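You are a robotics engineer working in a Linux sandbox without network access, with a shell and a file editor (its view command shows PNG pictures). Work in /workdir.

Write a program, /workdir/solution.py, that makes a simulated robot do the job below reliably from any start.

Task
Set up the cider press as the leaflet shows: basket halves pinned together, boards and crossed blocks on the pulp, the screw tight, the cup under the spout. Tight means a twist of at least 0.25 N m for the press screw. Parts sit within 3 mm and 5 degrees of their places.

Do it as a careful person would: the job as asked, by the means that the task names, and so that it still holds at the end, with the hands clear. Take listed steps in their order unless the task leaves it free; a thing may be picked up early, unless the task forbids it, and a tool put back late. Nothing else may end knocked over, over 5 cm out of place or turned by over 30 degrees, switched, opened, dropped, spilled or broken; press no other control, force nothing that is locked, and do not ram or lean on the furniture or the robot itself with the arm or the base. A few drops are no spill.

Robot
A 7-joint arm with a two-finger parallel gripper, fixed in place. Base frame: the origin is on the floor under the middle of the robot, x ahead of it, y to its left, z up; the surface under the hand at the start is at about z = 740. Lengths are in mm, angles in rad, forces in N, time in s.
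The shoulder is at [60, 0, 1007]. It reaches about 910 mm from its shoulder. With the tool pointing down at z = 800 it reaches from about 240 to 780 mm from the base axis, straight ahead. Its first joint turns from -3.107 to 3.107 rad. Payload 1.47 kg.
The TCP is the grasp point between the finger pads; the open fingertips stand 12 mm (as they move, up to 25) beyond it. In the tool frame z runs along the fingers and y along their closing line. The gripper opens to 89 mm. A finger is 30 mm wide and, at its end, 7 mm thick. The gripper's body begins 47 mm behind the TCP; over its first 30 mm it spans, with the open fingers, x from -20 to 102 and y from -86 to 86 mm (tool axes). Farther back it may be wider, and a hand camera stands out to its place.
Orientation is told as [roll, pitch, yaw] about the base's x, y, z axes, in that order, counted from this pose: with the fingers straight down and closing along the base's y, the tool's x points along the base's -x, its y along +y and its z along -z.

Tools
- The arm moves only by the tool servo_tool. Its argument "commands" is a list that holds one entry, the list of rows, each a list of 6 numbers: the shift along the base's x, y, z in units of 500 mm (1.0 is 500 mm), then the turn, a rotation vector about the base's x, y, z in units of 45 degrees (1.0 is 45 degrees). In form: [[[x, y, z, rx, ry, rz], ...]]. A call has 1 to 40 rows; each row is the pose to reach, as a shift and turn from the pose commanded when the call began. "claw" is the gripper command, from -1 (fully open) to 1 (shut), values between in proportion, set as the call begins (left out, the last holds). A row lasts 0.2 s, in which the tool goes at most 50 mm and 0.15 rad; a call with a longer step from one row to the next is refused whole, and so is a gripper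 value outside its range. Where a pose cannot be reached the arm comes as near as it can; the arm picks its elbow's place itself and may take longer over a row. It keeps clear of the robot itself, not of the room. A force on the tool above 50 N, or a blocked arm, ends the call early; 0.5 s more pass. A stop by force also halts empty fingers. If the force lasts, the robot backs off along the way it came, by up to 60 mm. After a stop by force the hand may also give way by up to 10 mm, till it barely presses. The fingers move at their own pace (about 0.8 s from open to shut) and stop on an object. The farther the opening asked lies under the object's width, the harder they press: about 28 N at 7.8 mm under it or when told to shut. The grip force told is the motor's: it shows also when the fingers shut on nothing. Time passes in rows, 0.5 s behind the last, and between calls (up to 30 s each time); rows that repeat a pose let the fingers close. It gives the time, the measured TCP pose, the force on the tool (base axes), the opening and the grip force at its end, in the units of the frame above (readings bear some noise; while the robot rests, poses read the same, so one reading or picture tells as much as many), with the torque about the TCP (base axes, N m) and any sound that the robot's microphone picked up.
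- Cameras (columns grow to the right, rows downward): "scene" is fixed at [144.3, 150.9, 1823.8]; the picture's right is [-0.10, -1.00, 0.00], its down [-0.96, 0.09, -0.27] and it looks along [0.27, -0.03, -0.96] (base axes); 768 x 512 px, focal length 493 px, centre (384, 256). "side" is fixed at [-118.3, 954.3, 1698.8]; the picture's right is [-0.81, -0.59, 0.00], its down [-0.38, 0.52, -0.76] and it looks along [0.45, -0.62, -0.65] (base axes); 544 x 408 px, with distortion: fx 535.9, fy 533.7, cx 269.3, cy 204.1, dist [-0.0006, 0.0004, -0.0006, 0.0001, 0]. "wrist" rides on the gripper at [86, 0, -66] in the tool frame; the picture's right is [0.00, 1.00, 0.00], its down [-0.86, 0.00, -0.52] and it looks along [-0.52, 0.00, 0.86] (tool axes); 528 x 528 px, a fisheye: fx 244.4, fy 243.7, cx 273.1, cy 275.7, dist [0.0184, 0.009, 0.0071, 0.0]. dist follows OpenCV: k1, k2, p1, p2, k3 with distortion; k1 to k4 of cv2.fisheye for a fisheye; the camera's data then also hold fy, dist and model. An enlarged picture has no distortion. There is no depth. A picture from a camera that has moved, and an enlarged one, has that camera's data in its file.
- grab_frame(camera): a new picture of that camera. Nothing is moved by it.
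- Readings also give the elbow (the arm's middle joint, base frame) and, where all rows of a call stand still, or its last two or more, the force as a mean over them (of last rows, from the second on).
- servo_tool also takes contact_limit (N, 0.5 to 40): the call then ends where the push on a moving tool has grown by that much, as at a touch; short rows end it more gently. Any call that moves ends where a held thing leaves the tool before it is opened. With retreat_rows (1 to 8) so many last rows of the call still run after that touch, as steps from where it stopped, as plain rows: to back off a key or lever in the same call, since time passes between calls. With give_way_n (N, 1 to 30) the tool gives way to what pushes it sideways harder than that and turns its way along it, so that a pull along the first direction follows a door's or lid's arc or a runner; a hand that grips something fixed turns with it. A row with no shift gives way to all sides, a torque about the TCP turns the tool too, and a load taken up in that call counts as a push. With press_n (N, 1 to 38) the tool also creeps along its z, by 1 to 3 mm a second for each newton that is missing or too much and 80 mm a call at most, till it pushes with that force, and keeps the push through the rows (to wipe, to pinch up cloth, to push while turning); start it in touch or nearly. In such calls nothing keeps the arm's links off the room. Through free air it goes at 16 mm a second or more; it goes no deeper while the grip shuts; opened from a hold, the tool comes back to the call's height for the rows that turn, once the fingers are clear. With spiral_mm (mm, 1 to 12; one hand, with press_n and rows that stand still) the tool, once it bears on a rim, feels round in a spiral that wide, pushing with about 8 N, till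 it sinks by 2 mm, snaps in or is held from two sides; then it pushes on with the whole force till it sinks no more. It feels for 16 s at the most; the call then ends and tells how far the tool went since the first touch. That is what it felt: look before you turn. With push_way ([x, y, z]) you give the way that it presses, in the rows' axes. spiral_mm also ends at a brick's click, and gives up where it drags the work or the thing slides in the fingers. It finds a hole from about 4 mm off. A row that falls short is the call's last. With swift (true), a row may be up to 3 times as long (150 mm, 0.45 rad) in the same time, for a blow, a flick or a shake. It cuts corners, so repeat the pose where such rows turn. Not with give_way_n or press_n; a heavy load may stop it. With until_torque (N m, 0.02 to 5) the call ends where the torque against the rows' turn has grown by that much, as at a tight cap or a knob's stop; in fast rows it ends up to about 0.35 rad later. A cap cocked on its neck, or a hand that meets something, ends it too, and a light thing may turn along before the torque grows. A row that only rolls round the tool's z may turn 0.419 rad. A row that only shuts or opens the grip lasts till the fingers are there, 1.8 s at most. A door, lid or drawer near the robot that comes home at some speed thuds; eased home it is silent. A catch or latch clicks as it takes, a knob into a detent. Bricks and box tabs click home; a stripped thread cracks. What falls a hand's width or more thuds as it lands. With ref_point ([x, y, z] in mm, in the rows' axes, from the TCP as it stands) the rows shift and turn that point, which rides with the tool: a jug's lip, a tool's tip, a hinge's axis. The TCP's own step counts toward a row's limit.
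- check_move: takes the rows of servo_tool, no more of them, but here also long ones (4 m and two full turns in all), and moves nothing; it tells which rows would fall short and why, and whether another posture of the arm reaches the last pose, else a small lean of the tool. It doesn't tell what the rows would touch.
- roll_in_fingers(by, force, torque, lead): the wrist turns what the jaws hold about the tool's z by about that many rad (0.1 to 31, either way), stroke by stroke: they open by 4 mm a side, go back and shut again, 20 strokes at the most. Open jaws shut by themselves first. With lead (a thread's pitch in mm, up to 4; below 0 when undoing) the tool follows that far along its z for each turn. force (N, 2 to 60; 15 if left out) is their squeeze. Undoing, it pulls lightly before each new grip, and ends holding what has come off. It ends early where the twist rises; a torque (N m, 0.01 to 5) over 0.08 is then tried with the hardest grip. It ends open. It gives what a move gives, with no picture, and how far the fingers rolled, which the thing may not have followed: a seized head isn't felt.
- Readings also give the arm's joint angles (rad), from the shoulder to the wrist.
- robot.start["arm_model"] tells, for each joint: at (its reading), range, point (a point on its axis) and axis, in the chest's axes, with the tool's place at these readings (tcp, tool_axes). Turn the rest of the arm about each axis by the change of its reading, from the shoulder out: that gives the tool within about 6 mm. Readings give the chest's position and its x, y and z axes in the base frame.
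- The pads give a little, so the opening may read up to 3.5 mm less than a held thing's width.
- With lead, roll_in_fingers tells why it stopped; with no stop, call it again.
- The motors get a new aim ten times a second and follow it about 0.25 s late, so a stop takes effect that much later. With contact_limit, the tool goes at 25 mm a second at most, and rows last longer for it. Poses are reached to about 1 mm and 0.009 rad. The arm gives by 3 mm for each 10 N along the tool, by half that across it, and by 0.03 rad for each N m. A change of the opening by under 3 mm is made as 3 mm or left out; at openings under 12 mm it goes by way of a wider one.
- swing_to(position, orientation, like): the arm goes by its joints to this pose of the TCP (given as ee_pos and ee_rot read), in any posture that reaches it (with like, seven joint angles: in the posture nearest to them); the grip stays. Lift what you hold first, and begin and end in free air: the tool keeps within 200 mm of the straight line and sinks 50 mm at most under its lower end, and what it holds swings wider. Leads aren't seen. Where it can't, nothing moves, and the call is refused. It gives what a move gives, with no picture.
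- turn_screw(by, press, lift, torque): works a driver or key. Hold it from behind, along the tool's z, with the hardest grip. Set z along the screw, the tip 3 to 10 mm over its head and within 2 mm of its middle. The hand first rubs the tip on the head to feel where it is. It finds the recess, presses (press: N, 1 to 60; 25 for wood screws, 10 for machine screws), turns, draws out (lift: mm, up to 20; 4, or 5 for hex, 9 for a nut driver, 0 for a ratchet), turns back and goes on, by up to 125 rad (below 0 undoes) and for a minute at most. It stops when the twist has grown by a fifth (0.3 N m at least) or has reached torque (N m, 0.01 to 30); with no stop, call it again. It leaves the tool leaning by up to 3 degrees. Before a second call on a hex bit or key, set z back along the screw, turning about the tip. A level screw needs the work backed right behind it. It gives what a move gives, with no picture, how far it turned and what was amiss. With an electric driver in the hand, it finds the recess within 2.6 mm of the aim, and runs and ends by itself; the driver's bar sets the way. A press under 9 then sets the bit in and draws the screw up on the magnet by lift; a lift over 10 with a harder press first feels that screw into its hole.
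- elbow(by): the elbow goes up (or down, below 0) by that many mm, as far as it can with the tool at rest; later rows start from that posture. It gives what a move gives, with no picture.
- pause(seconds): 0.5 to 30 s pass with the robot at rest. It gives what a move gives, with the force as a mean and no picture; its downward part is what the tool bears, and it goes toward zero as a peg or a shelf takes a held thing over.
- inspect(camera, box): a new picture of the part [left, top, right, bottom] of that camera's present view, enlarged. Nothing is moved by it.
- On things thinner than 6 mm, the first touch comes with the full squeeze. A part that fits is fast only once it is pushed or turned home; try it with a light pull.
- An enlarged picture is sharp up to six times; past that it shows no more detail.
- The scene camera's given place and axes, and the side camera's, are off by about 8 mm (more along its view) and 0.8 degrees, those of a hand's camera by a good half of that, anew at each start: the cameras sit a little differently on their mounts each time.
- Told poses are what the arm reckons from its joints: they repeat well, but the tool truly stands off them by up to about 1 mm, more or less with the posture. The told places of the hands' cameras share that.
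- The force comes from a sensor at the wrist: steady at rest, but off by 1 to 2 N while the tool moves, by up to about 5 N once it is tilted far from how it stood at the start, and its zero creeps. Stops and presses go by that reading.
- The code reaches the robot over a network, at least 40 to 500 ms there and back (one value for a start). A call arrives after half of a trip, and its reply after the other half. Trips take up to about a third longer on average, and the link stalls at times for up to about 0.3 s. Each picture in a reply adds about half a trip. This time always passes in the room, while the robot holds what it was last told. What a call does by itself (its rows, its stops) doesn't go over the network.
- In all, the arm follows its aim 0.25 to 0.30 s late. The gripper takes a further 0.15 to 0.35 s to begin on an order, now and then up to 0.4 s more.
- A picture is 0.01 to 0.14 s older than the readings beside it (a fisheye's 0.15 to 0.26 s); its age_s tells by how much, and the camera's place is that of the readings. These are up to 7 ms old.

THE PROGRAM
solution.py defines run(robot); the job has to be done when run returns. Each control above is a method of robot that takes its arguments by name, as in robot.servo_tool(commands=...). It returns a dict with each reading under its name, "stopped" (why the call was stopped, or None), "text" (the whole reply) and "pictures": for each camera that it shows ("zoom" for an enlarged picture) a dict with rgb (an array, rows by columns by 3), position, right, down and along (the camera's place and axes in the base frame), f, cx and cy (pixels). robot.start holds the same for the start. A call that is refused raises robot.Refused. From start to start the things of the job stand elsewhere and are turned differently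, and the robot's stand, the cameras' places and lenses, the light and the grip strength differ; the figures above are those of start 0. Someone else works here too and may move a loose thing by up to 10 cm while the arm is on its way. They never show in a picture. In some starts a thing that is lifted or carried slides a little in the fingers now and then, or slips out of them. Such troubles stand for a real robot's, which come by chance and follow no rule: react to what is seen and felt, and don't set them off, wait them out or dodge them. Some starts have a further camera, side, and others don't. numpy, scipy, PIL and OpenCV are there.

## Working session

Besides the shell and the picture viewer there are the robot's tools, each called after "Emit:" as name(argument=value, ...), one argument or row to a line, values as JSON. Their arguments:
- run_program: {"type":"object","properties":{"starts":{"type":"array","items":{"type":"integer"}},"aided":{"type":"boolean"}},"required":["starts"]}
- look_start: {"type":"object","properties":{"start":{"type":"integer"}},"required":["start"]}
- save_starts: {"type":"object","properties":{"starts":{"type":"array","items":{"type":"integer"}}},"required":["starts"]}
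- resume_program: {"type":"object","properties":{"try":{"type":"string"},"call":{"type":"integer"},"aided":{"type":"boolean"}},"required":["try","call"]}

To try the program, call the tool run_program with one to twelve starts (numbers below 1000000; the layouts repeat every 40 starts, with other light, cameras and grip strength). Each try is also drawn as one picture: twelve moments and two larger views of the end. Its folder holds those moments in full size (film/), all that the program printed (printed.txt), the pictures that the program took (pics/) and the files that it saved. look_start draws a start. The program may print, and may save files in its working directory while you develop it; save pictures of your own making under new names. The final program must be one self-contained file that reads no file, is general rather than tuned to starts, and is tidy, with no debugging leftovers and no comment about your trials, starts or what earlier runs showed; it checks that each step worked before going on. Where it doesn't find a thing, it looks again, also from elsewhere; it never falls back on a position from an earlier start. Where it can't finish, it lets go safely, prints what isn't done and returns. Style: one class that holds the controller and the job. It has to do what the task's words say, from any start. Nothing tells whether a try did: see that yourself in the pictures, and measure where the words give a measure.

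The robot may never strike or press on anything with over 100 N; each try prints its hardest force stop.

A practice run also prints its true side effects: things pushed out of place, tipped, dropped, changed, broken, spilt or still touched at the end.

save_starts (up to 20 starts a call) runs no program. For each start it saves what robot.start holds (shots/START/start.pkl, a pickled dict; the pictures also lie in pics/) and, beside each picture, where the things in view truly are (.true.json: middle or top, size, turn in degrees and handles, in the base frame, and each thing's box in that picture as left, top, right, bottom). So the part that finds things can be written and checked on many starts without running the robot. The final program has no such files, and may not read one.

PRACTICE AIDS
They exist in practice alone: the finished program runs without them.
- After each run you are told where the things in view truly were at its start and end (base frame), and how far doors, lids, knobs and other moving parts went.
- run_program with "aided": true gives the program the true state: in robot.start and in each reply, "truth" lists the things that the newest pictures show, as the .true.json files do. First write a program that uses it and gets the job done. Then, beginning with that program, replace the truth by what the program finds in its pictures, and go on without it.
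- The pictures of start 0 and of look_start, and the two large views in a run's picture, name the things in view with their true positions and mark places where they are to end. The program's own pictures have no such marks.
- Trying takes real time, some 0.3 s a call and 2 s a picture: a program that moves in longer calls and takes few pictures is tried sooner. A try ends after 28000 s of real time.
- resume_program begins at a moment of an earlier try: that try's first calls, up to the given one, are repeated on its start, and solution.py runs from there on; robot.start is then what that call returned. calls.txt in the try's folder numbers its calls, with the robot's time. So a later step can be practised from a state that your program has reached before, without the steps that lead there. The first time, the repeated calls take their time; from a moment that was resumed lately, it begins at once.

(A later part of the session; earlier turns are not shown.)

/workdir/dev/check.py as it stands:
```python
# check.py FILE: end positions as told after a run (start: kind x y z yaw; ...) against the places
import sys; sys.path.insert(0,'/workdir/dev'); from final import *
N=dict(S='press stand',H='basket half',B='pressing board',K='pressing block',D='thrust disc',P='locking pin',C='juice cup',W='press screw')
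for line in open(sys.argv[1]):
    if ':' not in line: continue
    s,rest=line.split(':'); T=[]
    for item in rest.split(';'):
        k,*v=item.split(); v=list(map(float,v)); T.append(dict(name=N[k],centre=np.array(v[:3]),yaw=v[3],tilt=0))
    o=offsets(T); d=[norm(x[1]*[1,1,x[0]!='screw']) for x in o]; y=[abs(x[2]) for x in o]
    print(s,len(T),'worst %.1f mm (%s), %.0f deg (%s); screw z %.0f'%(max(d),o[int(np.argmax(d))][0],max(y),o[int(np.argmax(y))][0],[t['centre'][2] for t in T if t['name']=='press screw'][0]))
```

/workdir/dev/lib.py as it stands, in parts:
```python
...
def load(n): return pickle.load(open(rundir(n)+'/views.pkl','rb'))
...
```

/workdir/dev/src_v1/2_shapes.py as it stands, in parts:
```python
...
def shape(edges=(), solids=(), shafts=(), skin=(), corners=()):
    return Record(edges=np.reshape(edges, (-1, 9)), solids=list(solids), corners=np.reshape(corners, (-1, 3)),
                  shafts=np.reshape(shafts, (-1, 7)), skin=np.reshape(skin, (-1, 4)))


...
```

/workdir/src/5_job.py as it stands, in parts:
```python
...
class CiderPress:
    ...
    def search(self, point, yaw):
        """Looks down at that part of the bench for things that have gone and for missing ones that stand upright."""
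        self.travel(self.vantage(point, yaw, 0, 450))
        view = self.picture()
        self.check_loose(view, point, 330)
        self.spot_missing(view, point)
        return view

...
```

Emit:
run_program(
  starts=[240,241,242,243,244,245,246,247,248,249,250,251],
)

```text
start 240: the program ran to its end; ended at 990 s after 439 calls; force stops 0; side effects: none; picture: runs/043_start240/film.png
truly, at the start (base frame, mm): press stand middle [441.0, 106.0, 824.0], turned -90.0 degrees; basket half middle [553.0, 370.0, 795.0], turned -90.0 degrees; pressing board middle [441.0, 405.0, 753.0], turned -133.0 degrees; basket half middle [679.0, -233.0, 795.0], turned -64.0 degrees; pressing board middle [516.0, -227.0, 753.0], turned 152.0 degrees; pressing block middle [259.0, 143.0, 750.0], turned -165.0 degrees; pressing block middle [305.0, 283.0, 750.0], turned -133.0 degrees; pressing block middle [321.0, 364.0, 750.0], turned -67.0 degrees; pressing block middle [274.0, 458.0, 750.0], turned -12.0 degrees; thrust disc middle [436.0, -90.0, 749.0], turned -27.0 degrees; locking pin middle [296.0, -62.0, 782.0], turned -86.0 degrees; locking pin middle [300.0, -117.0, 782.0], turned -86.0 degrees; juice cup middle [403.0, 288.0, 766.0], turned -169.0 degrees; press screw middle [315.0, -277.0, 758.0], turned 84.0 degrees; pin rack middle [301.0, -127.0, 760.0], turned -86.0 degrees
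truly, at the end (base frame, mm): press stand middle [441.0, 106.0, 824.0], turned -90.0 degrees; basket half middle [433.0, 106.0, 879.0], turned 89.0 degrees; pressing board middle [439.0, 105.0, 912.0], turned 89.0 degrees; basket half middle [510.0, 105.0, 879.0], turned -92.0 degrees; pressing board middle [503.0, 106.0, 912.0], turned -90.0 degrees; pressing block middle [498.0, 106.0, 955.0], turned 180.0 degrees; pressing block middle [445.0, 107.0, 955.0], turned 0.0 degrees; pressing block middle [472.0, 132.0, 935.0], turned -91.0 degrees; pressing block middle [472.0, 80.0, 935.0], turned -91.0 degrees; thrust disc middle [471.0, 106.0, 974.0], turned -28.0 degrees; locking pin middle [470.0, 23.0, 924.0], turned -91.0 degrees; locking pin middle [473.0, 189.0, 924.0], turned -91.0 degrees; juice cup middle [337.0, 107.0, 782.0], turned -81.0 degrees; press screw middle [471.0, 106.0, 950.0], turned -98.0 degrees; pin rack middle [301.0, -127.0, 760.0], turned -86.0 degrees; leaflet middle [715.0, 287.0, 873.0], turned -93.0 degrees
The cider press is set up.

start 241: the program ran to its end; ended at 1047 s after 484 calls; force stops 0; side effects: none; picture: runs/043_start241/film.png
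truly, at the start (base frame, mm): press stand middle [398.0, 430.0, 824.0], turned -48.0 degrees; basket half middle [278.0, 686.0, 795.0], turned -56.0 degrees; pressing board middle [145.0, 587.0, 753.0], turned -50.0 degrees; basket half middle [712.0, 426.0, 795.0], turned -164.0 degrees; pressing board middle [690.0, 171.0, 753.0], turned -162.0 degrees; pressing block middle [216.0, 321.0, 750.0], turned 99.0 degrees; pressing block middle [153.0, 392.0, 750.0], turned -156.0 degrees; pressing block middle [80.0, 501.0, 750.0], turned -77.0 degrees; pressing block middle [104.0, 718.0, 750.0], turned -40.0 degrees; thrust disc middle [567.0, 255.0, 749.0], turned 48.0 degrees; locking pin middle [427.0, 146.0, 782.0], turned -54.0 degrees; locking pin middle [460.0, 102.0, 782.0], turned -54.0 degrees; juice cup middle [215.0, 496.0, 766.0], turned 41.0 degrees; press screw middle [501.0, 45.0, 801.0], turned -54.0 degrees; pin rack middle [466.0, 94.0, 760.0], turned -54.0 degrees
truly, at the end (base frame, mm): press stand middle [398.0, 431.0, 824.0], turned -48.0 degrees; basket half middle [448.0, 477.0, 879.0], turned -48.0 degrees; pressing board middle [444.0, 472.0, 912.0], turned -48.0 degrees; basket half middle [393.0, 425.0, 879.0], turned 132.0 degrees; pressing board middle [397.0, 430.0, 912.0], turned 132.0 degrees; pressing block middle [402.0, 433.0, 955.0], turned 42.0 degrees; pressing block middle [439.0, 432.0, 935.0], turned 132.0 degrees; pressing block middle [403.0, 470.0, 935.0], turned 132.0 degrees; pressing block middle [441.0, 468.0, 955.0], turned -138.0 degrees; thrust disc middle [421.0, 451.0, 974.0], turned -121.0 degrees; locking pin middle [476.0, 389.0, 924.0], turned -48.0 degrees; locking pin middle [365.0, 513.0, 924.0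], turned 134.0 degrees; juice cup middle [319.0, 361.0, 782.0], turned 53.0 degrees; press screw middle [421.0, 451.0, 950.0], turned -84.0 degrees; leaflet middle [487.0, 716.0, 873.0], turned -46.0 degrees
The cider press is set up.

start 242: the program ran to its end; ended at 911 s after 417 calls; force stops 0; side effects: none; picture: runs/043_start242/film.png
truly, at the start (base frame, mm): press stand middle [548.0, 18.0, 824.0], turned -91.0 degrees; basket half middle [611.0, 282.0, 795.0], turned -92.0 degrees; pressing board middle [504.0, 349.0, 753.0], turned -96.0 degrees; basket half middle [659.0, -274.0, 795.0], turned 25.0 degrees; pressing board middle [483.0, -327.0, 753.0], turned -69.0 degrees; pressing block middle [509.0, 207.0, 750.0], turned 69.0 degrees; pressing block middle [416.0, 202.0, 750.0], turned -153.0 degrees; pressing block middle [372.0, 290.0, 750.0], turned -92.0 degrees; pressing block middle [348.0, 365.0, 750.0], turned 135.0 degrees; thrust disc middle [472.0, -198.0, 749.0], turned -94.0 degrees; locking pin middle [360.0, -148.0, 782.0], turned -96.0 degrees; locking pin middle [354.0, -203.0, 782.0], turned -96.0 degrees; juice cup middle [298.0, 114.0, 766.0], turned 176.0 degrees; press screw middle [319.0, -20.0, 758.0], turned -112.0 degrees; short green log middle [380.0, 435.0, 750.0], turned 0.0 degrees; short plain log middle [380.0, 485.0, 750.0], turned 0.0 degrees
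truly, at the end (base frame, mm): press stand middle [548.0, 19.0, 824.0], turned -91.0 degrees; basket half middle [541.0, 19.0, 879.0], turned 89.0 degrees; pressing board middle [548.0, 19.0, 912.0], turned 89.0 degrees; basket half middle [616.0, 17.0, 879.0], turned -91.0 degrees; pressing board middle [611.0, 17.0, 912.0], turned -91.0 degrees; pressing block middle [579.0, -7.0, 935.0], turned 89.0 degrees; pressing block middle [605.0, 19.0, 955.0], turned -2.0 degrees; pressing block middle [552.0, 20.0, 955.0], turned -1.0 degrees; pressing block middle [579.0, 45.0, 935.0], turned 89.0 degrees; thrust disc middle [579.0, 18.0, 974.0], turned -155.0 degrees; locking pin middle [580.0, 101.0, 924.0], turned -91.0 degrees; locking pin middle [578.0, -65.0, 924.0], turned -91.0 degrees; juice cup middle [443.0, 22.0, 782.0], turned -37.0 degrees; press screw middle [578.0, 18.0, 950.0], turned 98.0 degrees; leaflet middle [819.0, 180.0, 873.0], turned -87.0 degrees; pin rack middle [352.0, -212.0, 760.0], turned -96.0 degrees
The cider press is set up.

start 243: the program ran to its end; ended at 932 s after 434 calls; force stops 0; side effects: none; picture: runs/043_start243/film.png
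truly, at the start (base frame, mm): press stand middle [308.0, 516.0, 824.0], turned -46.0 degrees; basket half middle [243.0, 766.0, 795.0], turned -44.0 degrees; pressing board middle [15.0, 679.0, 753.0], turned 139.0 degrees; basket half middle [588.0, 451.0, 795.0], turned -94.0 degrees; pressing board middle [506.0, 238.0, 753.0], turned -25.0 degrees; pressing block middle [19.0, 507.0, 750.0], turned -124.0 degrees; pressing block middle [132.0, 423.0, 750.0], turned -160.0 degrees; pressing block middle [-39.0, 610.0, 750.0], turned 0.0 degrees; pressing block middle [125.0, 715.0, 750.0], turned 49.0 degrees; thrust disc middle [404.0, 346.0, 749.0], turned -48.0 degrees; locking pin middle [369.0, 232.0, 782.0], turned -47.0 degrees; locking pin middle [407.0, 192.0, 782.0], turned -47.0 degrees; juice cup middle [118.0, 599.0, 766.0], turned -102.0 degrees; press screw middle [455.0, 141.0, 801.0], turned -47.0 degrees; pin rack middle [414.0, 185.0, 760.0], turned -47.0 degrees
truly, at the end (base frame, mm): press stand middle [309.0, 516.0, 824.0], turned -46.0 degrees; basket half middle [357.0, 564.0, 879.0], turned -45.0 degrees; pressing board middle [307.0, 515.0, 912.0], turned 134.0 degrees; basket half middle [303.0, 510.0, 879.0], turned 135.0 degrees; pressing board middle [353.0, 558.0, 912.0], turned -46.0 degrees; pressing block middle [349.0, 518.0, 935.0], turned 134.0 degrees; pressing block middle [349.0, 554.0, 955.0], turned 44.0 degrees; pressing block middle [311.0, 556.0, 935.0], turned -46.0 degrees; pressing block middle [311.0, 518.0, 955.0], turned 44.0 degrees; thrust disc middle [331.0, 537.0, 974.0], turned -4.0 degrees; locking pin middle [388.0, 478.0, 924.0], turned -46.0 degrees; locking pin middle [271.0, 596.0, 924.0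], turned 136.0 degrees; juice cup middle [232.0, 442.0, 782.0], turned -85.0 degrees; press screw middle [330.0, 537.0, 950.0], turned 118.0 degrees
The cider press is set up.

start 244: the program ran to its end; ended at 4149 s after 1963 calls; force stops 0; side effects: press screw on the floor; picture: runs/043_start244/film.png
truly, at the start (base frame, mm): press stand middle [486.0, 107.0, 824.0], turned -101.0 degrees; basket half middle [565.0, 378.0, 795.0], turned -86.0 degrees; pressing board middle [327.0, 359.0, 753.0], turned -1.0 degrees; basket half middle [766.0, -43.0, 795.0], turned -47.0 degrees; pressing board middle [436.0, -278.0, 753.0], turned 38.0 degrees; pressing block middle [275.0, 69.0, 750.0], turned 35.0 degrees; pressing block middle [264.0, 255.0, 750.0], turned -52.0 degrees; pressing block middle [350.0, 473.0, 750.0], turned 66.0 degrees; pressing block middle [472.0, 442.0, 750.0], turned -147.0 degrees; thrust disc middle [427.0, -100.0, 749.0], turned -95.0 degrees; locking pin middle [288.0, -74.0, 782.0], turned -87.0 degrees; locking pin middle [291.0, -129.0, 782.0], turned -87.0 degrees; juice cup middle [454.0, 320.0, 766.0], turned -116.0 degrees; press screw middle [295.0, -199.0, 801.0], turned -87.0 degrees; pin rack middle [292.0, -139.0, 760.0], turned -87.0 degrees
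truly, at the end (base frame, mm): press stand middle [486.0, 107.0, 824.0], turned -101.0 degrees; basket half middle [478.0, 109.0, 879.0], turned 79.0 degrees; pressing board middle [485.0, 107.0, 912.0], turned 79.0 degrees; basket half middle [552.0, 93.0, 879.0], turned -101.0 degrees; pressing board middle [546.0, 94.0, 912.0], turned -102.0 degrees; pressing block middle [490.0, 105.0, 955.0], turned -12.0 degrees; pressing block middle [541.0, 96.0, 955.0], turned -11.0 degrees; pressing block middle [520.0, 126.0, 935.0], turned -101.0 degrees; pressing block middle [510.0, 75.0, 935.0], turned -101.0 degrees; thrust disc middle [515.0, 101.0, 974.0], turned 49.0 degrees; locking pin middle [531.0, 183.0, 924.0], turned -104.0 degrees; locking pin middle [499.0, 20.0, 924.0], turned 78.0 degrees; juice cup middle [454.0, 320.0, 766.0], turned -116.0 degrees; press screw middle [-79.0, -325.0, 18.0], turned -81.0 degrees; pin rack middle [292.0, -139.0, 760.0], turned -87.0 degrees
Stopped, because a screw was not found. Not done: screw, cup, tightening the screw.

start 245: the program ran to its end; ended at 1071 s after 438 calls; force stops 0; side effects: none; picture: runs/043_start245/film.png
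truly, at the start (base frame, mm): press stand middle [546.0, 37.0, 824.0], turned -89.0 degrees; basket half middle [614.0, 286.0, 795.0], turned -111.0 degrees; pressing board middle [474.0, 395.0, 753.0], turned -91.0 degrees; basket half middle [671.0, -250.0, 795.0], turned 54.0 degrees; pressing board middle [498.0, -276.0, 753.0], turned -172.0 degrees; pressing block middle [477.0, 178.0, 750.0], turned 90.0 degrees; pressing block middle [338.0, 7.0, 750.0], turned 167.0 degrees; pressing block middle [321.0, 318.0, 750.0], turned -55.0 degrees; pressing block middle [402.0, 367.0, 750.0], turned -176.0 degrees; thrust disc middle [496.0, -155.0, 749.0], turned -84.0 degrees; locking pin middle [365.0, -127.0, 782.0], turned -91.0 degrees; locking pin middle [364.0, -182.0, 782.0], turned -91.0 degrees; juice cup middle [428.0, 250.0, 766.0], turned -178.0 degrees; press screw middle [363.0, -252.0, 801.0], turned -91.0 degrees
truly, at the end (base frame, mm): press stand middle [546.0, 36.0, 824.0], turned -89.0 degrees; basket half middle [538.0, 36.0, 879.0], turned 91.0 degrees; pressing board middle [544.0, 36.0, 912.0], turned 91.0 degrees; basket half middle [614.0, 38.0, 879.0], turned -89.0 degrees; pressing board middle [608.0, 37.0, 912.0], turned -89.0 degrees; pressing block middle [549.0, 35.0, 955.0], turned 2.0 degrees; pressing block middle [602.0, 37.0, 955.0], turned -179.0 degrees; pressing block middle [576.0, 63.0, 935.0], turned -89.0 degrees; pressing block middle [576.0, 10.0, 935.0], turned 91.0 degrees; thrust disc middle [576.0, 36.0, 974.0], turned 97.0 degrees; locking pin middle [574.0, 119.0, 924.0], turned -87.0 degrees; locking pin middle [577.0, -46.0, 924.0], turned 92.0 degrees; juice cup middle [441.0, 34.0, 782.0], turned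 -63.0 degrees; press screw middle [576.0, 37.0, 950.0], turned 132.0 degrees; leaflet middle [816.0, 178.0, 873.0], turned -90.0 degrees; pin rack middle [364.0, -192.0, 760.0], turned -91.0 degrees
The cider press is set up.

start 246: the program ran to its end; ended at 1042 s after 423 calls; force stops 0; side effects: none; picture: runs/043_start246/film.png
truly, at the start (base frame, mm): press stand middle [558.0, 41.0, 824.0], turned -88.0 degrees; basket half middle [690.0, 307.0, 795.0], turned 112.0 degrees; pressing board middle [519.0, 334.0, 753.0], turned -78.0 degrees; basket half middle [693.0, -209.0, 795.0], turned 129.0 degrees; pressing board middle [541.0, -299.0, 753.0], turned -76.0 degrees; pressing block middle [540.0, 228.0, 750.0], turned 99.0 degrees; pressing block middle [403.0, 266.0, 750.0], turned -129.0 degrees; pressing block middle [357.0, 357.0, 750.0], turned 38.0 degrees; pressing block middle [407.0, 442.0, 750.0], turned 93.0 degrees; thrust disc middle [525.0, -140.0, 749.0], turned -90.0 degrees; locking pin middle [402.0, -154.0, 782.0], turned -89.0 degrees; locking pin middle [403.0, -209.0, 782.0], turned -89.0 degrees; juice cup middle [365.0, 28.0, 766.0], turned -86.0 degrees; press screw middle [398.0, -348.0, 758.0], turned 62.0 degrees; pin rack middle [403.0, -219.0, 760.0], turned -89.0 degrees
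truly, at the end (base frame, mm): press stand middle [557.0, 41.0, 824.0], turned -88.0 degrees; basket half middle [550.0, 40.0, 879.0], turned 92.0 degrees; pressing board middle [556.0, 41.0, 912.0], turned 92.0 degrees; basket half middle [626.0, 43.0, 879.0], turned -88.0 degrees; pressing board middle [618.0, 43.0, 912.0], turned -88.0 degrees; pressing block middle [562.0, 41.0, 955.0], turned 2.0 degrees; pressing block middle [613.0, 43.0, 955.0], turned -178.0 degrees; pressing block middle [588.0, 16.0, 935.0], turned 92.0 degrees; pressing block middle [587.0, 68.0, 935.0], turned 92.0 degrees; thrust disc middle [587.0, 42.0, 974.0], turned 152.0 degrees; locking pin middle [585.0, 124.0, 924.0], turned -87.0 degrees; locking pin middle [591.0, -41.0, 924.0], turned -88.0 degrees; juice cup middle [453.0, 38.0, 782.0], turned -26.0 degrees; press screw middle [587.0, 42.0, 950.0], turned -51.0 degrees; pin rack middle [403.0, -219.0, 760.0], turned -89.0 degrees
The cider press is set up.

start 247: the program ran to its end; ended at 997 s after 475 calls; force stops 0; side effects: none; picture: runs/043_start247/film.png
truly, at the start (base frame, mm): press stand middle [647.0, 56.0, 824.0], turned -88.0 degrees; basket half middle [743.0, 288.0, 795.0], turned 74.0 degrees; pressing board middle [607.0, 368.0, 753.0], turned -90.0 degrees; basket half middle [857.0, -223.0, 795.0], turned 99.0 degrees; pressing board middle [628.0, -327.0, 753.0], turned -178.0 degrees; pressing block middle [482.0, 239.0, 750.0], turned 47.0 degrees; pressing block middle [455.0, -44.0, 750.0], turned 8.0 degrees; pressing block middle [504.0, 305.0, 750.0], turned 87.0 degrees; pressing block middle [509.0, 414.0, 750.0], turned -13.0 degrees; thrust disc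 middle [540.0, -218.0, 749.0], turned 90.0 degrees; locking pin middle [431.0, -146.0, 782.0], turned -87.0 degrees; locking pin middle [434.0, -201.0, 782.0], turned -87.0 degrees; juice cup middle [611.0, 252.0, 766.0], turned -93.0 degrees; press screw middle [705.0, -94.0, 765.0], turned 124.0 degrees
truly, at the end (base frame, mm): press stand middle [646.0, 56.0, 824.0], turned -88.0 degrees; basket half middle [715.0, 59.0, 879.0], turned -88.0 degrees; pressing board middle [645.0, 56.0, 912.0], turned 91.0 degrees; basket half middle [639.0, 56.0, 879.0], turned 92.0 degrees; pressing board middle [707.0, 58.0, 912.0], turned -88.0 degrees; pressing block middle [676.0, 32.0, 935.0], turned -88.0 degrees; pressing block middle [701.0, 58.0, 955.0], turned 2.0 degrees; pressing block middle [650.0, 57.0, 955.0], turned 2.0 degrees; pressing block middle [675.0, 84.0, 935.0], turned -88.0 degrees; thrust disc middle [676.0, 57.0, 974.0], turned -148.0 degrees; locking pin middle [674.0, 141.0, 924.0], turned -87.0 degrees; locking pin middle [679.0, -25.0, 924.0], turned -87.0 degrees; juice cup middle [542.0, 53.0, 782.0], turned 118.0 degrees; press screw middle [676.0, 57.0, 950.0], turned 101.0 degrees; leaflet middle [934.0, 234.0, 873.0], turned -90.0 degrees
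The cider press is set up.

start 248: the program ran to its end; ended at 975 s after 446 calls; force stops 0; side effects: none; picture: runs/043_start248/film.png
truly, at the start (base frame, mm): press stand middle [373.0, 436.0, 824.0], turned -40.0 degrees; basket half middle [268.0, 737.0, 795.0], turned 134.0 degrees; pressing board middle [133.0, 692.0, 753.0], turned -51.0 degrees; basket half middle [746.0, 376.0, 795.0], turned -4.0 degrees; pressing board middle [643.0, 206.0, 753.0], turned 125.0 degrees; pressing block middle [213.0, 507.0, 750.0], turned -37.0 degrees; pressing block middle [135.0, 538.0, 750.0], turned 128.0 degrees; pressing block middle [96.0, 562.0, 750.0], turned -45.0 degrees; pressing block middle [8.0, 578.0, 750.0], turned 52.0 degrees; thrust disc middle [514.0, 281.0, 749.0], turned -36.0 degrees; locking pin middle [411.0, 238.0, 782.0], turned -51.0 degrees; locking pin middle [446.0, 195.0, 782.0], turned -51.0 degrees; juice cup middle [271.0, 600.0, 766.0], turned -134.0 degrees; press screw middle [584.0, 98.0, 758.0], turned 5.0 degrees; short green log middle [-3.0, 682.0, 750.0], turned 45.0 degrees; short plain log middle [-39.0, 718.0, 750.0], turned 45.0 degrees
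truly, at the end (base frame, mm): press stand middle [373.0, 436.0, 824.0], turned -40.0 degrees; basket half middle [368.0, 431.0, 879.0], turned 140.0 degrees; pressing board middle [372.0, 436.0, 912.0], turned 140.0 degrees; basket half middle [417.0, 489.0, 879.0], turned -40.0 degrees; pressing board middle [413.0, 484.0, 912.0], turned -40.0 degrees; pressing block middle [375.0, 440.0, 955.0], turned -131.0 degrees; pressing block middle [372.0, 476.0, 935.0], turned 140.0 degrees; pressing block middle [409.0, 479.0, 955.0], turned 49.0 degrees; pressing block middle [411.0, 443.0, 935.0], turned -41.0 degrees; thrust disc middle [392.0, 460.0, 974.0], turned -166.0 degrees; locking pin middle [329.0, 513.0, 924.0], turned -41.0 degrees; locking pin middle [456.0, 406.0, 924.0], turned -41.0 degrees; juice cup middle [305.0, 357.0, 782.0], turned 7.0 degrees; press screw middle [392.0, 459.0, 950.0], turned 118.0 degrees; pin rack middle [453.0, 187.0, 760.0], turned -51.0 degrees
The cider press is set up.

start 249: the program ran to its end; ended at 1104 s after 514 calls; force stops 0; side effects: none; picture: runs/043_start249/film.png
truly, at the start (base frame, mm): press stand middle [407.0, 477.0, 824.0], turned -45.0 degrees; basket half middle [262.0, 790.0, 795.0], turned -17.0 degrees; pressing board middle [147.0, 710.0, 753.0], turned 120.0 degrees; basket half middle [681.0, 409.0, 795.0], turned -45.0 degrees; pressing board middle [688.0, 221.0, 753.0], turned -117.0 degrees; pressing block middle [295.0, 315.0, 750.0], turned 22.0 degrees; pressing block middle [42.0, 579.0, 750.0], turned 165.0 degrees; pressing block middle [194.0, 557.0, 750.0], turned -57.0 degrees; pressing block middle [147.0, 444.0, 750.0], turned 34.0 degrees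; thrust disc middle [550.0, 348.0, 749.0], turned 144.0 degrees; locking pin middle [472.0, 194.0, 782.0], turned -51.0 degrees; locking pin middle [507.0, 151.0, 782.0], turned -51.0 degrees; juice cup middle [282.0, 593.0, 766.0], turned 46.0 degrees; press screw middle [551.0, 97.0, 801.0], turned -51.0 degrees; pin rack middle [513.0, 144.0, 760.0], turned -51.0 degrees
truly, at the end (base frame, mm): press stand middle [429.0, 447.0, 824.0], turned -45.0 degrees; basket half middle [424.0, 442.0, 879.0], turned 135.0 degrees; pressing board middle [473.0, 491.0, 912.0], turned -45.0 degrees; basket half middle [477.0, 495.0, 879.0], turned -45.0 degrees; pressing board middle [429.0, 446.0, 912.0], turned 135.0 degrees; pressing block middle [432.0, 450.0, 955.0], turned 45.0 degrees; pressing block middle [432.0, 488.0, 935.0], turned 135.0 degrees; pressing block middle [469.0, 450.0, 935.0], turned -45.0 degrees; pressing block middle [470.0, 487.0, 955.0], turned -135.0 degrees; thrust disc middle [451.0, 468.0, 974.0], turned 129.0 degrees; locking pin middle [392.0, 528.0, 924.0], turned -45.0 degrees; locking pin middle [509.0, 410.0, 924.0], turned 136.0 degrees; juice cup middle [355.0, 374.0, 782.0], turned -177.0 degrees; press screw middle [450.0, 468.0, 950.0], turned 60.0 degrees; pin rack middle [513.0, 144.0, 760.0], turned -51.0 degrees
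The cider press is set up.

start 250: the program ran to its end; ended at 911 s after 438 calls; force stops 0; side effects: none; picture: runs/043_start250/film.png
truly, at the start (base frame, mm): press stand middle [381.0, 523.0, 824.0], turned -43.0 degrees; basket half middle [277.0, 740.0, 795.0], turned -56.0 degrees; pressing board middle [203.0, 631.0, 753.0], turned -43.0 degrees; basket half middle [645.0, 470.0, 795.0], turned -134.0 degrees; pressing board middle [622.0, 268.0, 753.0], turned -61.0 degrees; pressing block middle [82.0, 771.0, 750.0], turned 17.0 degrees; pressing block middle [151.0, 525.0, 750.0], turned -70.0 degrees; pressing block middle [52.0, 561.0, 750.0], turned -46.0 degrees; pressing block middle [26.0, 613.0, 750.0], turned -70.0 degrees; thrust disc middle [490.0, 332.0, 749.0], turned -22.0 degrees; locking pin middle [374.0, 261.0, 782.0], turned -44.0 degrees; locking pin middle [413.0, 223.0, 782.0], turned -44.0 degrees; juice cup middle [180.0, 439.0, 766.0], turned -175.0 degrees; press screw middle [556.0, 156.0, 758.0], turned 76.0 degrees; pin rack middle [420.0, 216.0, 760.0], turned -44.0 degrees
truly, at the end (base frame, mm): press stand middle [381.0, 522.0, 824.0], turned -43.0 degrees; basket half middle [428.0, 573.0, 879.0], turned -43.0 degrees; pressing board middle [381.0, 522.0, 912.0], turned 136.0 degrees; basket half middle [376.0, 517.0, 879.0], turned 136.0 degrees; pressing board middle [423.0, 566.0, 912.0], turned -43.0 degrees; pressing block middle [420.0, 563.0, 955.0], turned 47.0 degrees; pressing block middle [384.0, 525.0, 955.0], turned 47.0 degrees; pressing block middle [382.0, 563.0, 935.0], turned -43.0 degrees; pressing block middle [421.0, 526.0, 935.0], turned 137.0 degrees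; thrust disc middle [402.0, 544.0, 974.0], turned 85.0 degrees; locking pin middle [462.0, 487.0, 924.0], turned -42.0 degrees; locking pin middle [342.0, 601.0, 924.0], turned -44.0 degrees; juice cup middle [309.0, 446.0, 782.0], turned -126.0 degrees; press screw middle [402.0, 544.0, 950.0], turned -115.0 degrees; pin rack middle [420.0, 216.0, 760.0], turned -44.0 degrees
The cider press is set up.

start 251: the program ran to its end; ended at 1069 s after 481 calls; force stops 0; side effects: none; picture: runs/043_start251/film.png
truly, at the start (base frame, mm): press stand middle [486.0, 71.0, 824.0], turned -90.0 degrees; basket half middle [595.0, 318.0, 795.0], turned -78.0 degrees; pressing board middle [429.0, 378.0, 753.0], turned -93.0 degrees; basket half middle [656.0, -265.0, 795.0], turned 7.0 degrees; pressing board middle [639.0, -137.0, 753.0], turned -158.0 degrees; pressing block middle [479.0, 259.0, 750.0], turned -174.0 degrees; pressing block middle [293.0, 137.0, 750.0], turned -33.0 degrees; pressing block middle [297.0, 269.0, 750.0], turned -78.0 degrees; pressing block middle [351.0, 382.0, 750.0], turned 159.0 degrees; thrust disc middle [429.0, -312.0, 749.0], turned 163.0 degrees; locking pin middle [320.0, -102.0, 782.0], turned -97.0 degrees; locking pin middle [313.0, -156.0, 782.0], turned -97.0 degrees; juice cup middle [390.0, 254.0, 766.0], turned -107.0 degrees; press screw middle [305.0, -343.0, 758.0], turned 139.0 degrees; pin rack middle [312.0, -166.0, 760.0], turned -97.0 degrees; leaflet middle [768.0, 197.0, 873.0], turned -90.0 degrees
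truly, at the end (base frame, mm): press stand middle [486.0, 71.0, 824.0], turned -90.0 degrees; basket half middle [555.0, 71.0, 879.0], turned -90.0 degrees; pressing board middle [486.0, 70.0, 912.0], turned 91.0 degrees; basket half middle [479.0, 70.0, 879.0], turned 90.0 degrees; pressing board middle [548.0, 71.0, 912.0], turned -90.0 degrees; pressing block middle [491.0, 72.0, 955.0], turned -180.0 degrees; pressing block middle [543.0, 72.0, 955.0], turned 0.0 degrees; pressing block middle [517.0, 97.0, 935.0], turned -90.0 degrees; pressing block middle [517.0, 45.0, 935.0], turned 90.0 degrees; thrust disc middle [517.0, 71.0, 974.0], turned 74.0 degrees; locking pin middle [517.0, 153.0, 924.0], turned -90.0 degrees; locking pin middle [517.0, -12.0, 924.0], turned -88.0 degrees; juice cup middle [381.0, 69.0, 782.0], turned 14.0 degrees; press screw middle [516.0, 71.0, 950.0], turned -107.0 degrees; leaflet middle [768.0, 197.0, 873.0], turned -90.0 degrees; pin rack middle [312.0, -166.0, 760.0], turned -97.0 degrees
The cider press is set up.
```

```bash
cd /workdir/dev; export OMP_NUM_THREADS=1; cat > end43.txt <<'E'
240: S 441 106 824 -90; H 433 106 879 89; B 439 105 912 89; H 510 105 879 -92; B 503 106 912 -90; K 498 106 955 180; K 445 107 955 0; K 472 132 935 -91; K 472 80 935 -91; D 471 106 974 -28; P 470 23 924 -91; P 473 189 924 -91; C 337 107 782 -81; W 471 106 950 -98
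241: S 398 431 824 -48; H 448 477 879 -48; B 444 472 912 -48; H 393 425 879 132; B 397 430 912 132; K 402 433 955 42; K 439 432 935 132; K 403 470 935 132; K 441 468 955 -138; D 421 451 974 -121; P 476 389 924 -48; P 365 513 924 134; C 319 361 782 53; W 421 451 950 -84
242: S 548 19 824 -91; H 541 19 879 89; B 548 19 912 89; H 616 17 879 -91; B 611 17 912 -91; K 579 -7 935 89; K 605 19 955 -2; K 552 20 955 -1; K 579 45 935 89; D 579 18 974 -155; P 580 101 924 -91; P 578 -65 924 -91; C 443 22 782 -37; W 578 18 950 98
243: S 309 516 824 -46; H 357 564 879 -45; B 307 515 912 134; H 303 510 879 135; B 353 558 912 -46; K 349 518 935 134; K 349 554 955 44; K 311 556 935 -46; K 311 518 955 44; D 331 537 974 -4; P 388 478 924 -46; P 271 596 924 136; C 232 442 782 -85; W 330 537 950 118
245: S 546 36 824 -89; H 538 36 879 91; B 544 36 912 91; H 614 38 879 -89; B 608 37 912 -89; K 549 35 955 2; K 602 37 955 -179; K 576 63 935 -89; K 576 10 935 91; D 576 36 974 97; P 574 119 924 -87; P 577 -46 924 92; C 441 34 782 -63; W 576 37 950 132
246: S 557 41 824 -88; H 550 40 879 92; B 556 41 912 92; H 626 43 879 -88; B 618 43 912 -88; K 562 41 955 2; K 613 43 955 -178; K 588 16 935 92; K 587 68 935 92; D 587 42 974 152; P 585 124 924 -87; P 591 -41 924 -88; C 453 38 782 -26; W 587 42 950 -51
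247: S 646 56 824 -88; H 715 59 879 -88; B 645 56 912 91; H 639 56 879 92; B 707 58 912 -88; K 676 32 935 -88; K 701 58 955 2; K 650 57 955 2; K 675 84 935 -88; D 676 57 974 -148; P 674 141 924 -87; P 679 -25 924 -87; C 542 53 782 118; W 676 57 950 101
248: S 373 436 824 -40; H 368 431 879 140; B 372 436 912 140; H 417 489 879 -40; B 413 484 912 -40; K 375 440 955 -131; K 372 476 935 140; K 409 479 955 49; K 411 443 935 -41; D 392 460 974 -166; P 329 513 924 -41; P 456 406 924 -41; C 305 357 782 7; W 392 459 950 118
249: S 429 447 824 -45; H 424 442 879 135; B 473 491 912 -45; H 477 495 879 -45; B 429 446 912 135; K 432 450 955 45; K 432 488 935 135; K 469 450 935 -45; K 470 487 955 -135; D 451 468 974 129; P 392 528 924 -45; P 509 410 924 136; C 355 374 782 -177; W 450 468 950 60
250: S 381 522 824 -43; H 428 573 879 -43; B 381 522 912 136; H 376 517 879 136; B 423 566 912 -43; K 420 563 955 47; K 384 525 955 47; K 382 563 935 -43; K 421 526 935 137; D 402 544 974 85; P 462 487 924 -42; P 342 601 924 -44; C 309 446 782 -126; W 402 544 950 -115
251: S 486 71 824 -90; H 555 71 879 -90; B 486 70 912 91; H 479 70 879 90; B 548 71 912 -90; K 491 72 955 -180; K 543 72 955 0; K 517 97 935 -90; K 517 45 935 90; D 517 71 974 74; P 517 153 924 -90; P 517 -12 924 -88; C 381 69 782 14; W 516 71 950 -107
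E
PYTHONPATH=.:$PYTHONPATH python3 check.py end43.txt | cut -c1-150; cd ..; ls runs/043_start244 | head; grep -n -i "thud\|left the\|leaves\|slip\|sound" runs/043_start244/calls.txt | head -8 | cut -c1-200; sed -n 1,3p runs/043_start244/calls.txt | cut -c1-200; cmp solution.py dev/final_v2.py && echo same
```

```text
240 14 worst 2.0 mm (pin), 2 deg (basket half); screw z 950
241 14 worst 1.5 mm (block), 2 deg (pin); screw z 950
242 14 worst 2.2 mm (board), 1 deg (block); screw z 950
243 14 worst 2.0 mm (pin), 2 deg (pin); screw z 950
245 14 worst 1.5 mm (block), 2 deg (pin); screw z 950
246 14 worst 1.7 mm (basket half), 1 deg (pin); screw z 950
247 14 worst 1.5 mm (basket half), 1 deg (board); screw z 950
248 14 worst 1.6 mm (basket half), 1 deg (block); screw z 950
249 14 worst 1.5 mm (block), 1 deg (pin); screw z 950
250 14 worst 1.5 mm (basket half), 1 deg (basket half); screw z 950
251 14 worst 2.0 mm (cup), 2 deg (pin); screw z 950
calls.txt
film
film.png
pics
printed.txt
solution.py
1 3.6 s elbow
2 7.7 s servo_tool
3 9.8 s swing_to
same
```

View /workdir/runs/043_start244/film.png

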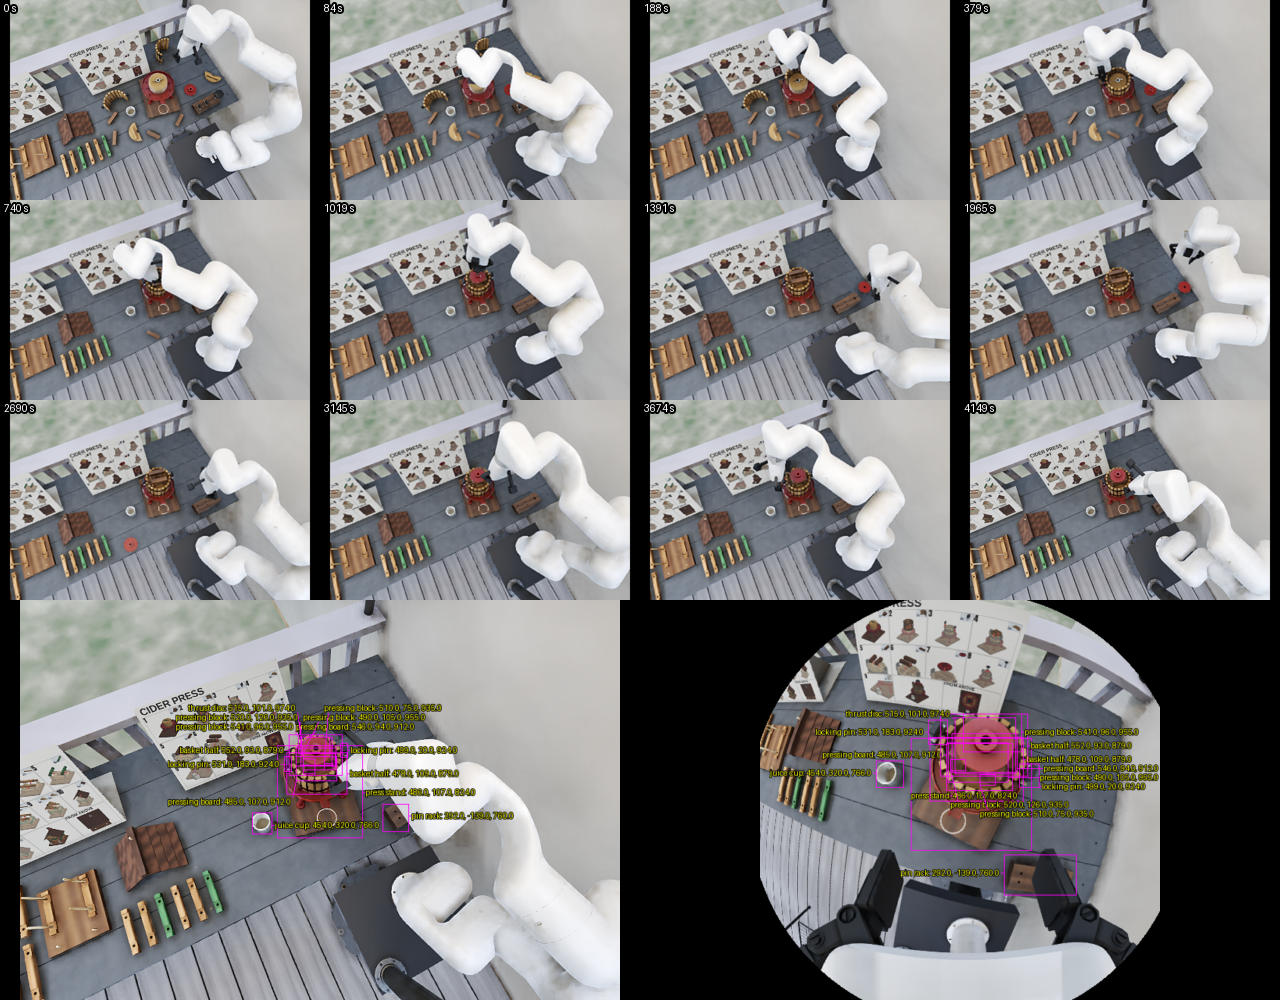

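```bash
cd /workdir/runs/043_start244; ls film; awk '$2>=760 && $2<=1120 {printf "%s:%d:%s ", $1,$2,substr($4,1,2)}' calls.txt | cut -c1-1500; echo; ls pics | grep wrist.png | tr '\n' ' ' | cut -c1-900; cat pics/000_wrist.json | cut -c1-400
```

```text
00_0s.png
01_84s.png
02_188s.png
03_379s.png
04_740s.png
05_1019s.png
06_1391s.png
07_1965s.png
08_2690s.png
09_3145s.png
10_3674s.png
11_4149s.png
373:760:se 374:761:sw 375:761:gr 376:762:in 377:765:se 378:768:se 379:772:se 380:772:in 381:775:se 382:775:in 383:778:se 384:778:in 385:780:se 386:780:in 387:781:se 388:783:se 389:783:in 390:785:se 391:785:in 392:787:se 393:790:se 394:792:se 395:795:se 396:798:se 397:799:gr 398:799:in 399:802:se 400:805:se 401:806:gr 402:807:se 403:808:in 404:810:se 405:810:in 406:813:se 407:815:se 408:815:in 409:818:se 410:824:se 411:824:in 412:824:gr 413:827:se 414:827:in 415:831:se 416:831:in 417:833:se 418:835:se 419:837:se 420:841:se 421:841:gr 422:842:in 423:844:se 424:848:se 425:848:gr 426:850:se 427:850:in 428:852:se 429:853:in 430:855:se 431:858:se 432:858:in 433:860:se 434:866:se 435:866:in 436:866:gr 437:869:se 438:869:in 439:872:se 440:872:in 441:874:se 442:877:se 443:879:se 444:882:se 445:882:gr 446:883:in 447:885:se 448:889:se 449:893:se 450:893:gr 451:895:se 452:895:in 453:898:se 454:898:in 455:901:se 456:903:se 457:903:in 458:906:se 459:911:se 460:915:se 461:915:in 462:916:gr 463:917:se 464:918:in 465:921:se 466:922:in 467:923:se 468:923:in 469:926:se 470:927:in 471:928:se 472:928:in 473:932:se 474:932:in 475:933:se 476:934:in 477:943:se 478:948:se 479:948:in 480:953:se 481:953:in 482:962:se 483:967:se 484:967:in 485:972:se 486:972:in 487:981:se 488:986:se 489:986:in 490:991:se 491:991:in 492:1000:se 493:1005:se 494:1005:in 495:1009:se 496:1010:in 497:1019:se 498:1023:se 499:1024:in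 500:1028:se 501:1029:in 502:1037:se 503:1042:se 504:1042:in 505:1047:se 506:1047:in 507:1056:se

000_wrist.png 008_wrist.png 026_wrist.png 042_wrist.png 063_wrist.png 071_wrist.png 081_wrist.png 087_wrist.png 091_wrist.png 101_wrist.png 1088_wrist.png 1096_wrist.png 1104_wrist.png 1112_wrist.png 1124_wrist.png 1131_wrist.png 1138_wrist.png 113_wrist.png 1148_wrist.png 1156_wrist.png 1166_wrist.png 1169_wrist.png 1194_wrist.png 1203_wrist.png 1213_wrist.png 1222_wrist.png 1234_wrist.png 1245_wrist.png 1251_wrist.png 1258_wrist.png 126_wrist.png 132_wrist.png 1370_wrist.png 1379_wrist.png 1386_wrist.png 1393_wrist.png 1405_wrist.png 1411_wrist.png 1419_wrist.png 1427_wrist.png 1434_wrist.png 1444_wrist.png 1448_wrist.png 1459_wrist.png 1468_wrist.png 146_wrist.png 1473_wrist.png 1493_wrist.png 1500_wrist.png 1508_wrist.png 1515_wrist.png 1522_wrist.png 1534_wrist.png 1541_wrist.png 1548_wrist.png 157_wrist.png 163_wrist.png 1670_wrist.png 1677_wrist.png 1685_wrist.png 1693_wrist.png 1
{"position": [428.2, -58.0, 1109.6], "right": [0.0001, 1.0, -0.0003], "down": [0.8564, 0.0001, 0.5164], "along": [0.5164, -0.0003, -0.8564], "f": 244.4, "cx": 273.1, "cy": 275.7, "fy": 243.7, "dist": [0.0184, 0.009, 0.0071, 0.0], "model": "fisheye", "age_s": 0.218}
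```

```bash
cd /workdir/dev; cat > /tmp/v.py <<'E'
import cv2,glob,json,numpy as np,sys,re
d='/workdir/runs/043_start244/pics/'
fs=sorted(glob.glob(d+'*_wrist.png'),key=lambda f:int(re.search(r'/(\d+)_',f.split('pics')[1])[1]))
tiles=[]
for f in fs:
    n=int(f.split('/')[-1].split('_')[0])
    if n>620: break
    c=json.load(open(f[:-4]+'.json')); R=np.c_[c['right'],c['down'],c['along']]
    l=(np.array([295,-199,810])-c['position'])@R; a=np.arctan2(np.hypot(*l[:2]),l[2])
    r=a*np.polyval([*c['dist'][::-1],1],a*a); p=l[:2]/np.hypot(*l[:2])*r*c['f']+[c['cx'],c['cy']]
    if a>1.05 or p[1]>430: continue
    h=int(max(25,244*110/np.linalg.norm(l))); im=cv2.copyMakeBorder(cv2.imread(f),300,300,300,300,0); x,y=(p+300).astype(int)
    t=cv2.resize(im[y-h:y+h,x-h:x+h],(160,160),interpolation=cv2.INTER_CUBIC); cv2.putText(t,str(n),(2,14),0,.5,(0,255,255),1); tiles.append(t)
print(len(tiles)); tiles=tiles[-32:]
tiles+=[tiles[0]*0]*(-len(tiles)%8)
cv2.imwrite('/tmp/m1.png',np.vstack([np.hstack(tiles[i:i+8]) for i in range(0,len(tiles),8)]))
E
python3 /tmp/v.py
```

```text
42
```

View /tmp/m1.png

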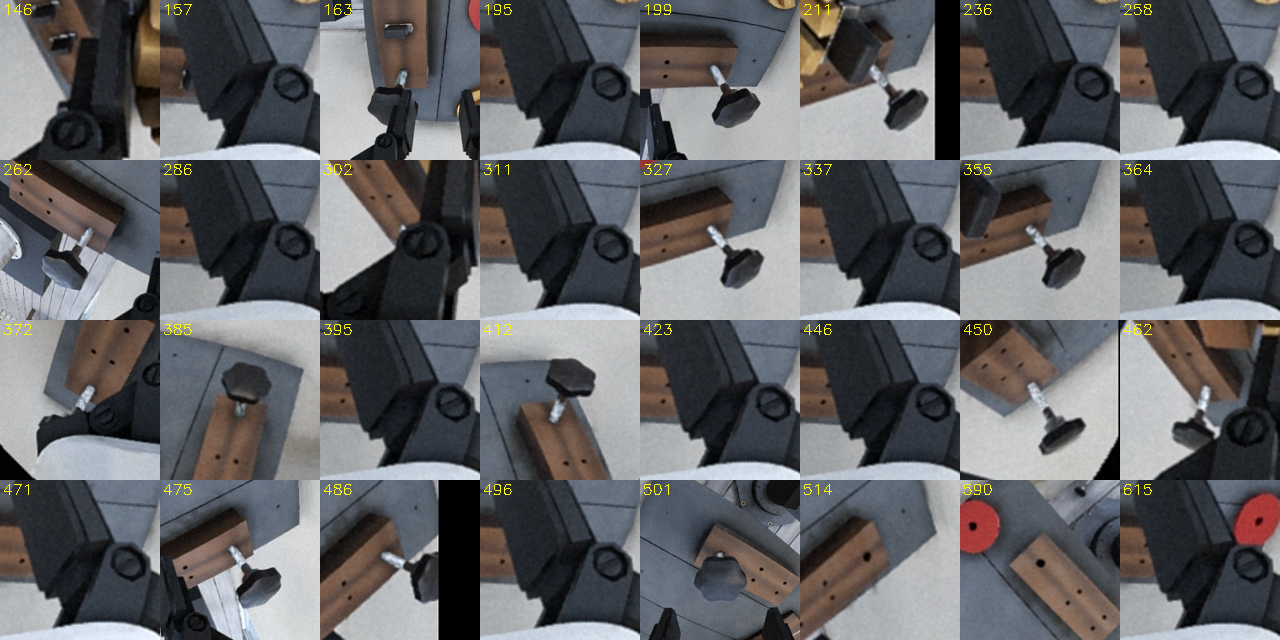

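```bash
cd /workdir/dev; cat > /tmp/v.py <<'E'
import cv2,glob,json,numpy as np,sys,re
d='/workdir/runs/043_start244/pics/'
fs=sorted(glob.glob(d+'*.png'),key=lambda f:int(f.split('/')[-1].split('_')[0]))
tiles=[]
for f in fs:
    n=int(f.split('/')[-1].split('_')[0])
    if not 505<=n<=545: continue
    im=cv2.imread(f); s=256/max(im.shape); t=np.zeros((256,256,3),np.uint8); im=cv2.resize(im,None,fx=s,fy=s,interpolation=cv2.INTER_AREA); t[:im.shape[0],:im.shape[1]]=im[:256,:256]
    cv2.putText(t,str(n),(2,14),0,.5,(0,255,255),1); tiles.append(t)
print(len(tiles)); tiles=tiles[:15]
tiles+=[tiles[0]*0]*(-len(tiles)%5)
cv2.imwrite('/tmp/m1.png',np.vstack([np.hstack(tiles[i:i+5]) for i in range(0,len(tiles),5)]))
E
python3 /tmp/v.py; cd ..; grep -n "def put" -A36 src/5_job.py | grep -v "#D" | cut -d- -f2- | cut -c1-130; grep -n "def lower" -A9 src/5_job.py | cut -d- -f2-; grep -n "def back_off" -A18 src/5_job.py | cut -d- -f2-;  grep -n "def let_go" -A7 src/5_job.py | cut -d- -f2-
```

```text
17
1087:    def put(self, plan):
        """Sets the held thing down at its target, and lets go once it is down."""
        thing, start = plan.thing, shift(*plan.ways[0]) @ plan.target
        if displacement(thing, start) > 20:
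            self.travel(start @ inv(thing.in_hand))
            self.track_held()
            if plan.spot:
                self.check_stand(self.picture())
        if plan.spot:
            plan.spot.tries += 1
        inserting = thing.kind if plan.spot and not plan.nudging else None
        for attempt in range(len(SEARCH) if plan.spot else 4):
            if inserting == "pin":
                self.insert_pin(plan, attempt)
            elif inserting == "basket half" and attempt:
                self.tip_in(plan, attempt)
            else:
                self.lower(plan, attempt)
            self.track_held()
            short = (thing.pose - plan.target)[2, 3]
            if short < (3 if plan.spot and thing.kind != "screw" else 4.5) and displacement(thing, plan.target) < 12:
                break
        else:
            raise Setback(f"the {thing.kind} did not go down into its place")
        self.release(plan.grip.opening - 3)
        rest = self.place_for(thing, plan.spot) if plan.spot else plan.target
        thing.pose = pose_of(rest[:3, :3], [*thing.pose[:2, 3], rest[2, 3]])
        if plan.spot:
            plan.spot.thing = thing
        self.line(shift(z=45) @ self.tool if plan.spot else self.tool @ shift(z=-60), 10)

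    def release(self, opening):
        self.held = None
        self.set_opening(opening)

    def carry_out(self, plan):
1028:    def lower(self, plan, attempt):
        """Brings the held thing in along its way and down onto its place."""
        aside = (self.stand.pose @ plan.spot.pose)[:3, :3] @ SEARCH[attempt] if plan.spot else 0
        poses = [shift(*way + aside) @ plan.target for way in [*plan.ways, -0.8 * Z]]
        second = min(1, len(plan.ways) - 1)
        self.carry(poses[second:second + 1], 8, 5)
        self.track_held()
        self.carry(poses[second:], 2, 3.5)

    def tip_in(self, plan, attempt):
1183:    def back_off(self):
        """Frees the hand after a setback: puts what it holds back where it was taken, and draws back."""
        if self.held:
            try:
                self.carry([shift(z=20) @ self.held.pose], 8, 10)
                self.put(self.held.way_back)
                return
            except Setback:
                if self.held:
                    self.let_go()
        self.set_opening(min(88, max(self.opening, self.gap + 8 * (self.opening < 0))))
        ways = [-self.tool[:3, 2], Z, unit(self.open_air + 430 * Z - self.tool[:3, 3])]
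        tools = [shift(*35 * way) @ self.tool for way in ways]
        room = self.room(self.inverse(tools)[0], self.gap, self.furniture).min(axis=1)
        self.line(tools[np.argmax(np.minimum(room, 5))], 8, contact_limit=10)
        if self.blocked:
            self.swing(self.with_room(shift(z=130) @ self.tool, 25))

    def begun(self):
1176:    def let_go(self):
        """Lowers the held thing until it touches, and opens the hand."""
        thing = self.held
        self.carry([shift(z=BENCH_Z - 2 - extent(thing)[:, 2].min()) @ thing.pose], 5, 4)
        self.release(self.gap + 10)
        self.forget([thing])

    def back_off(self):
```

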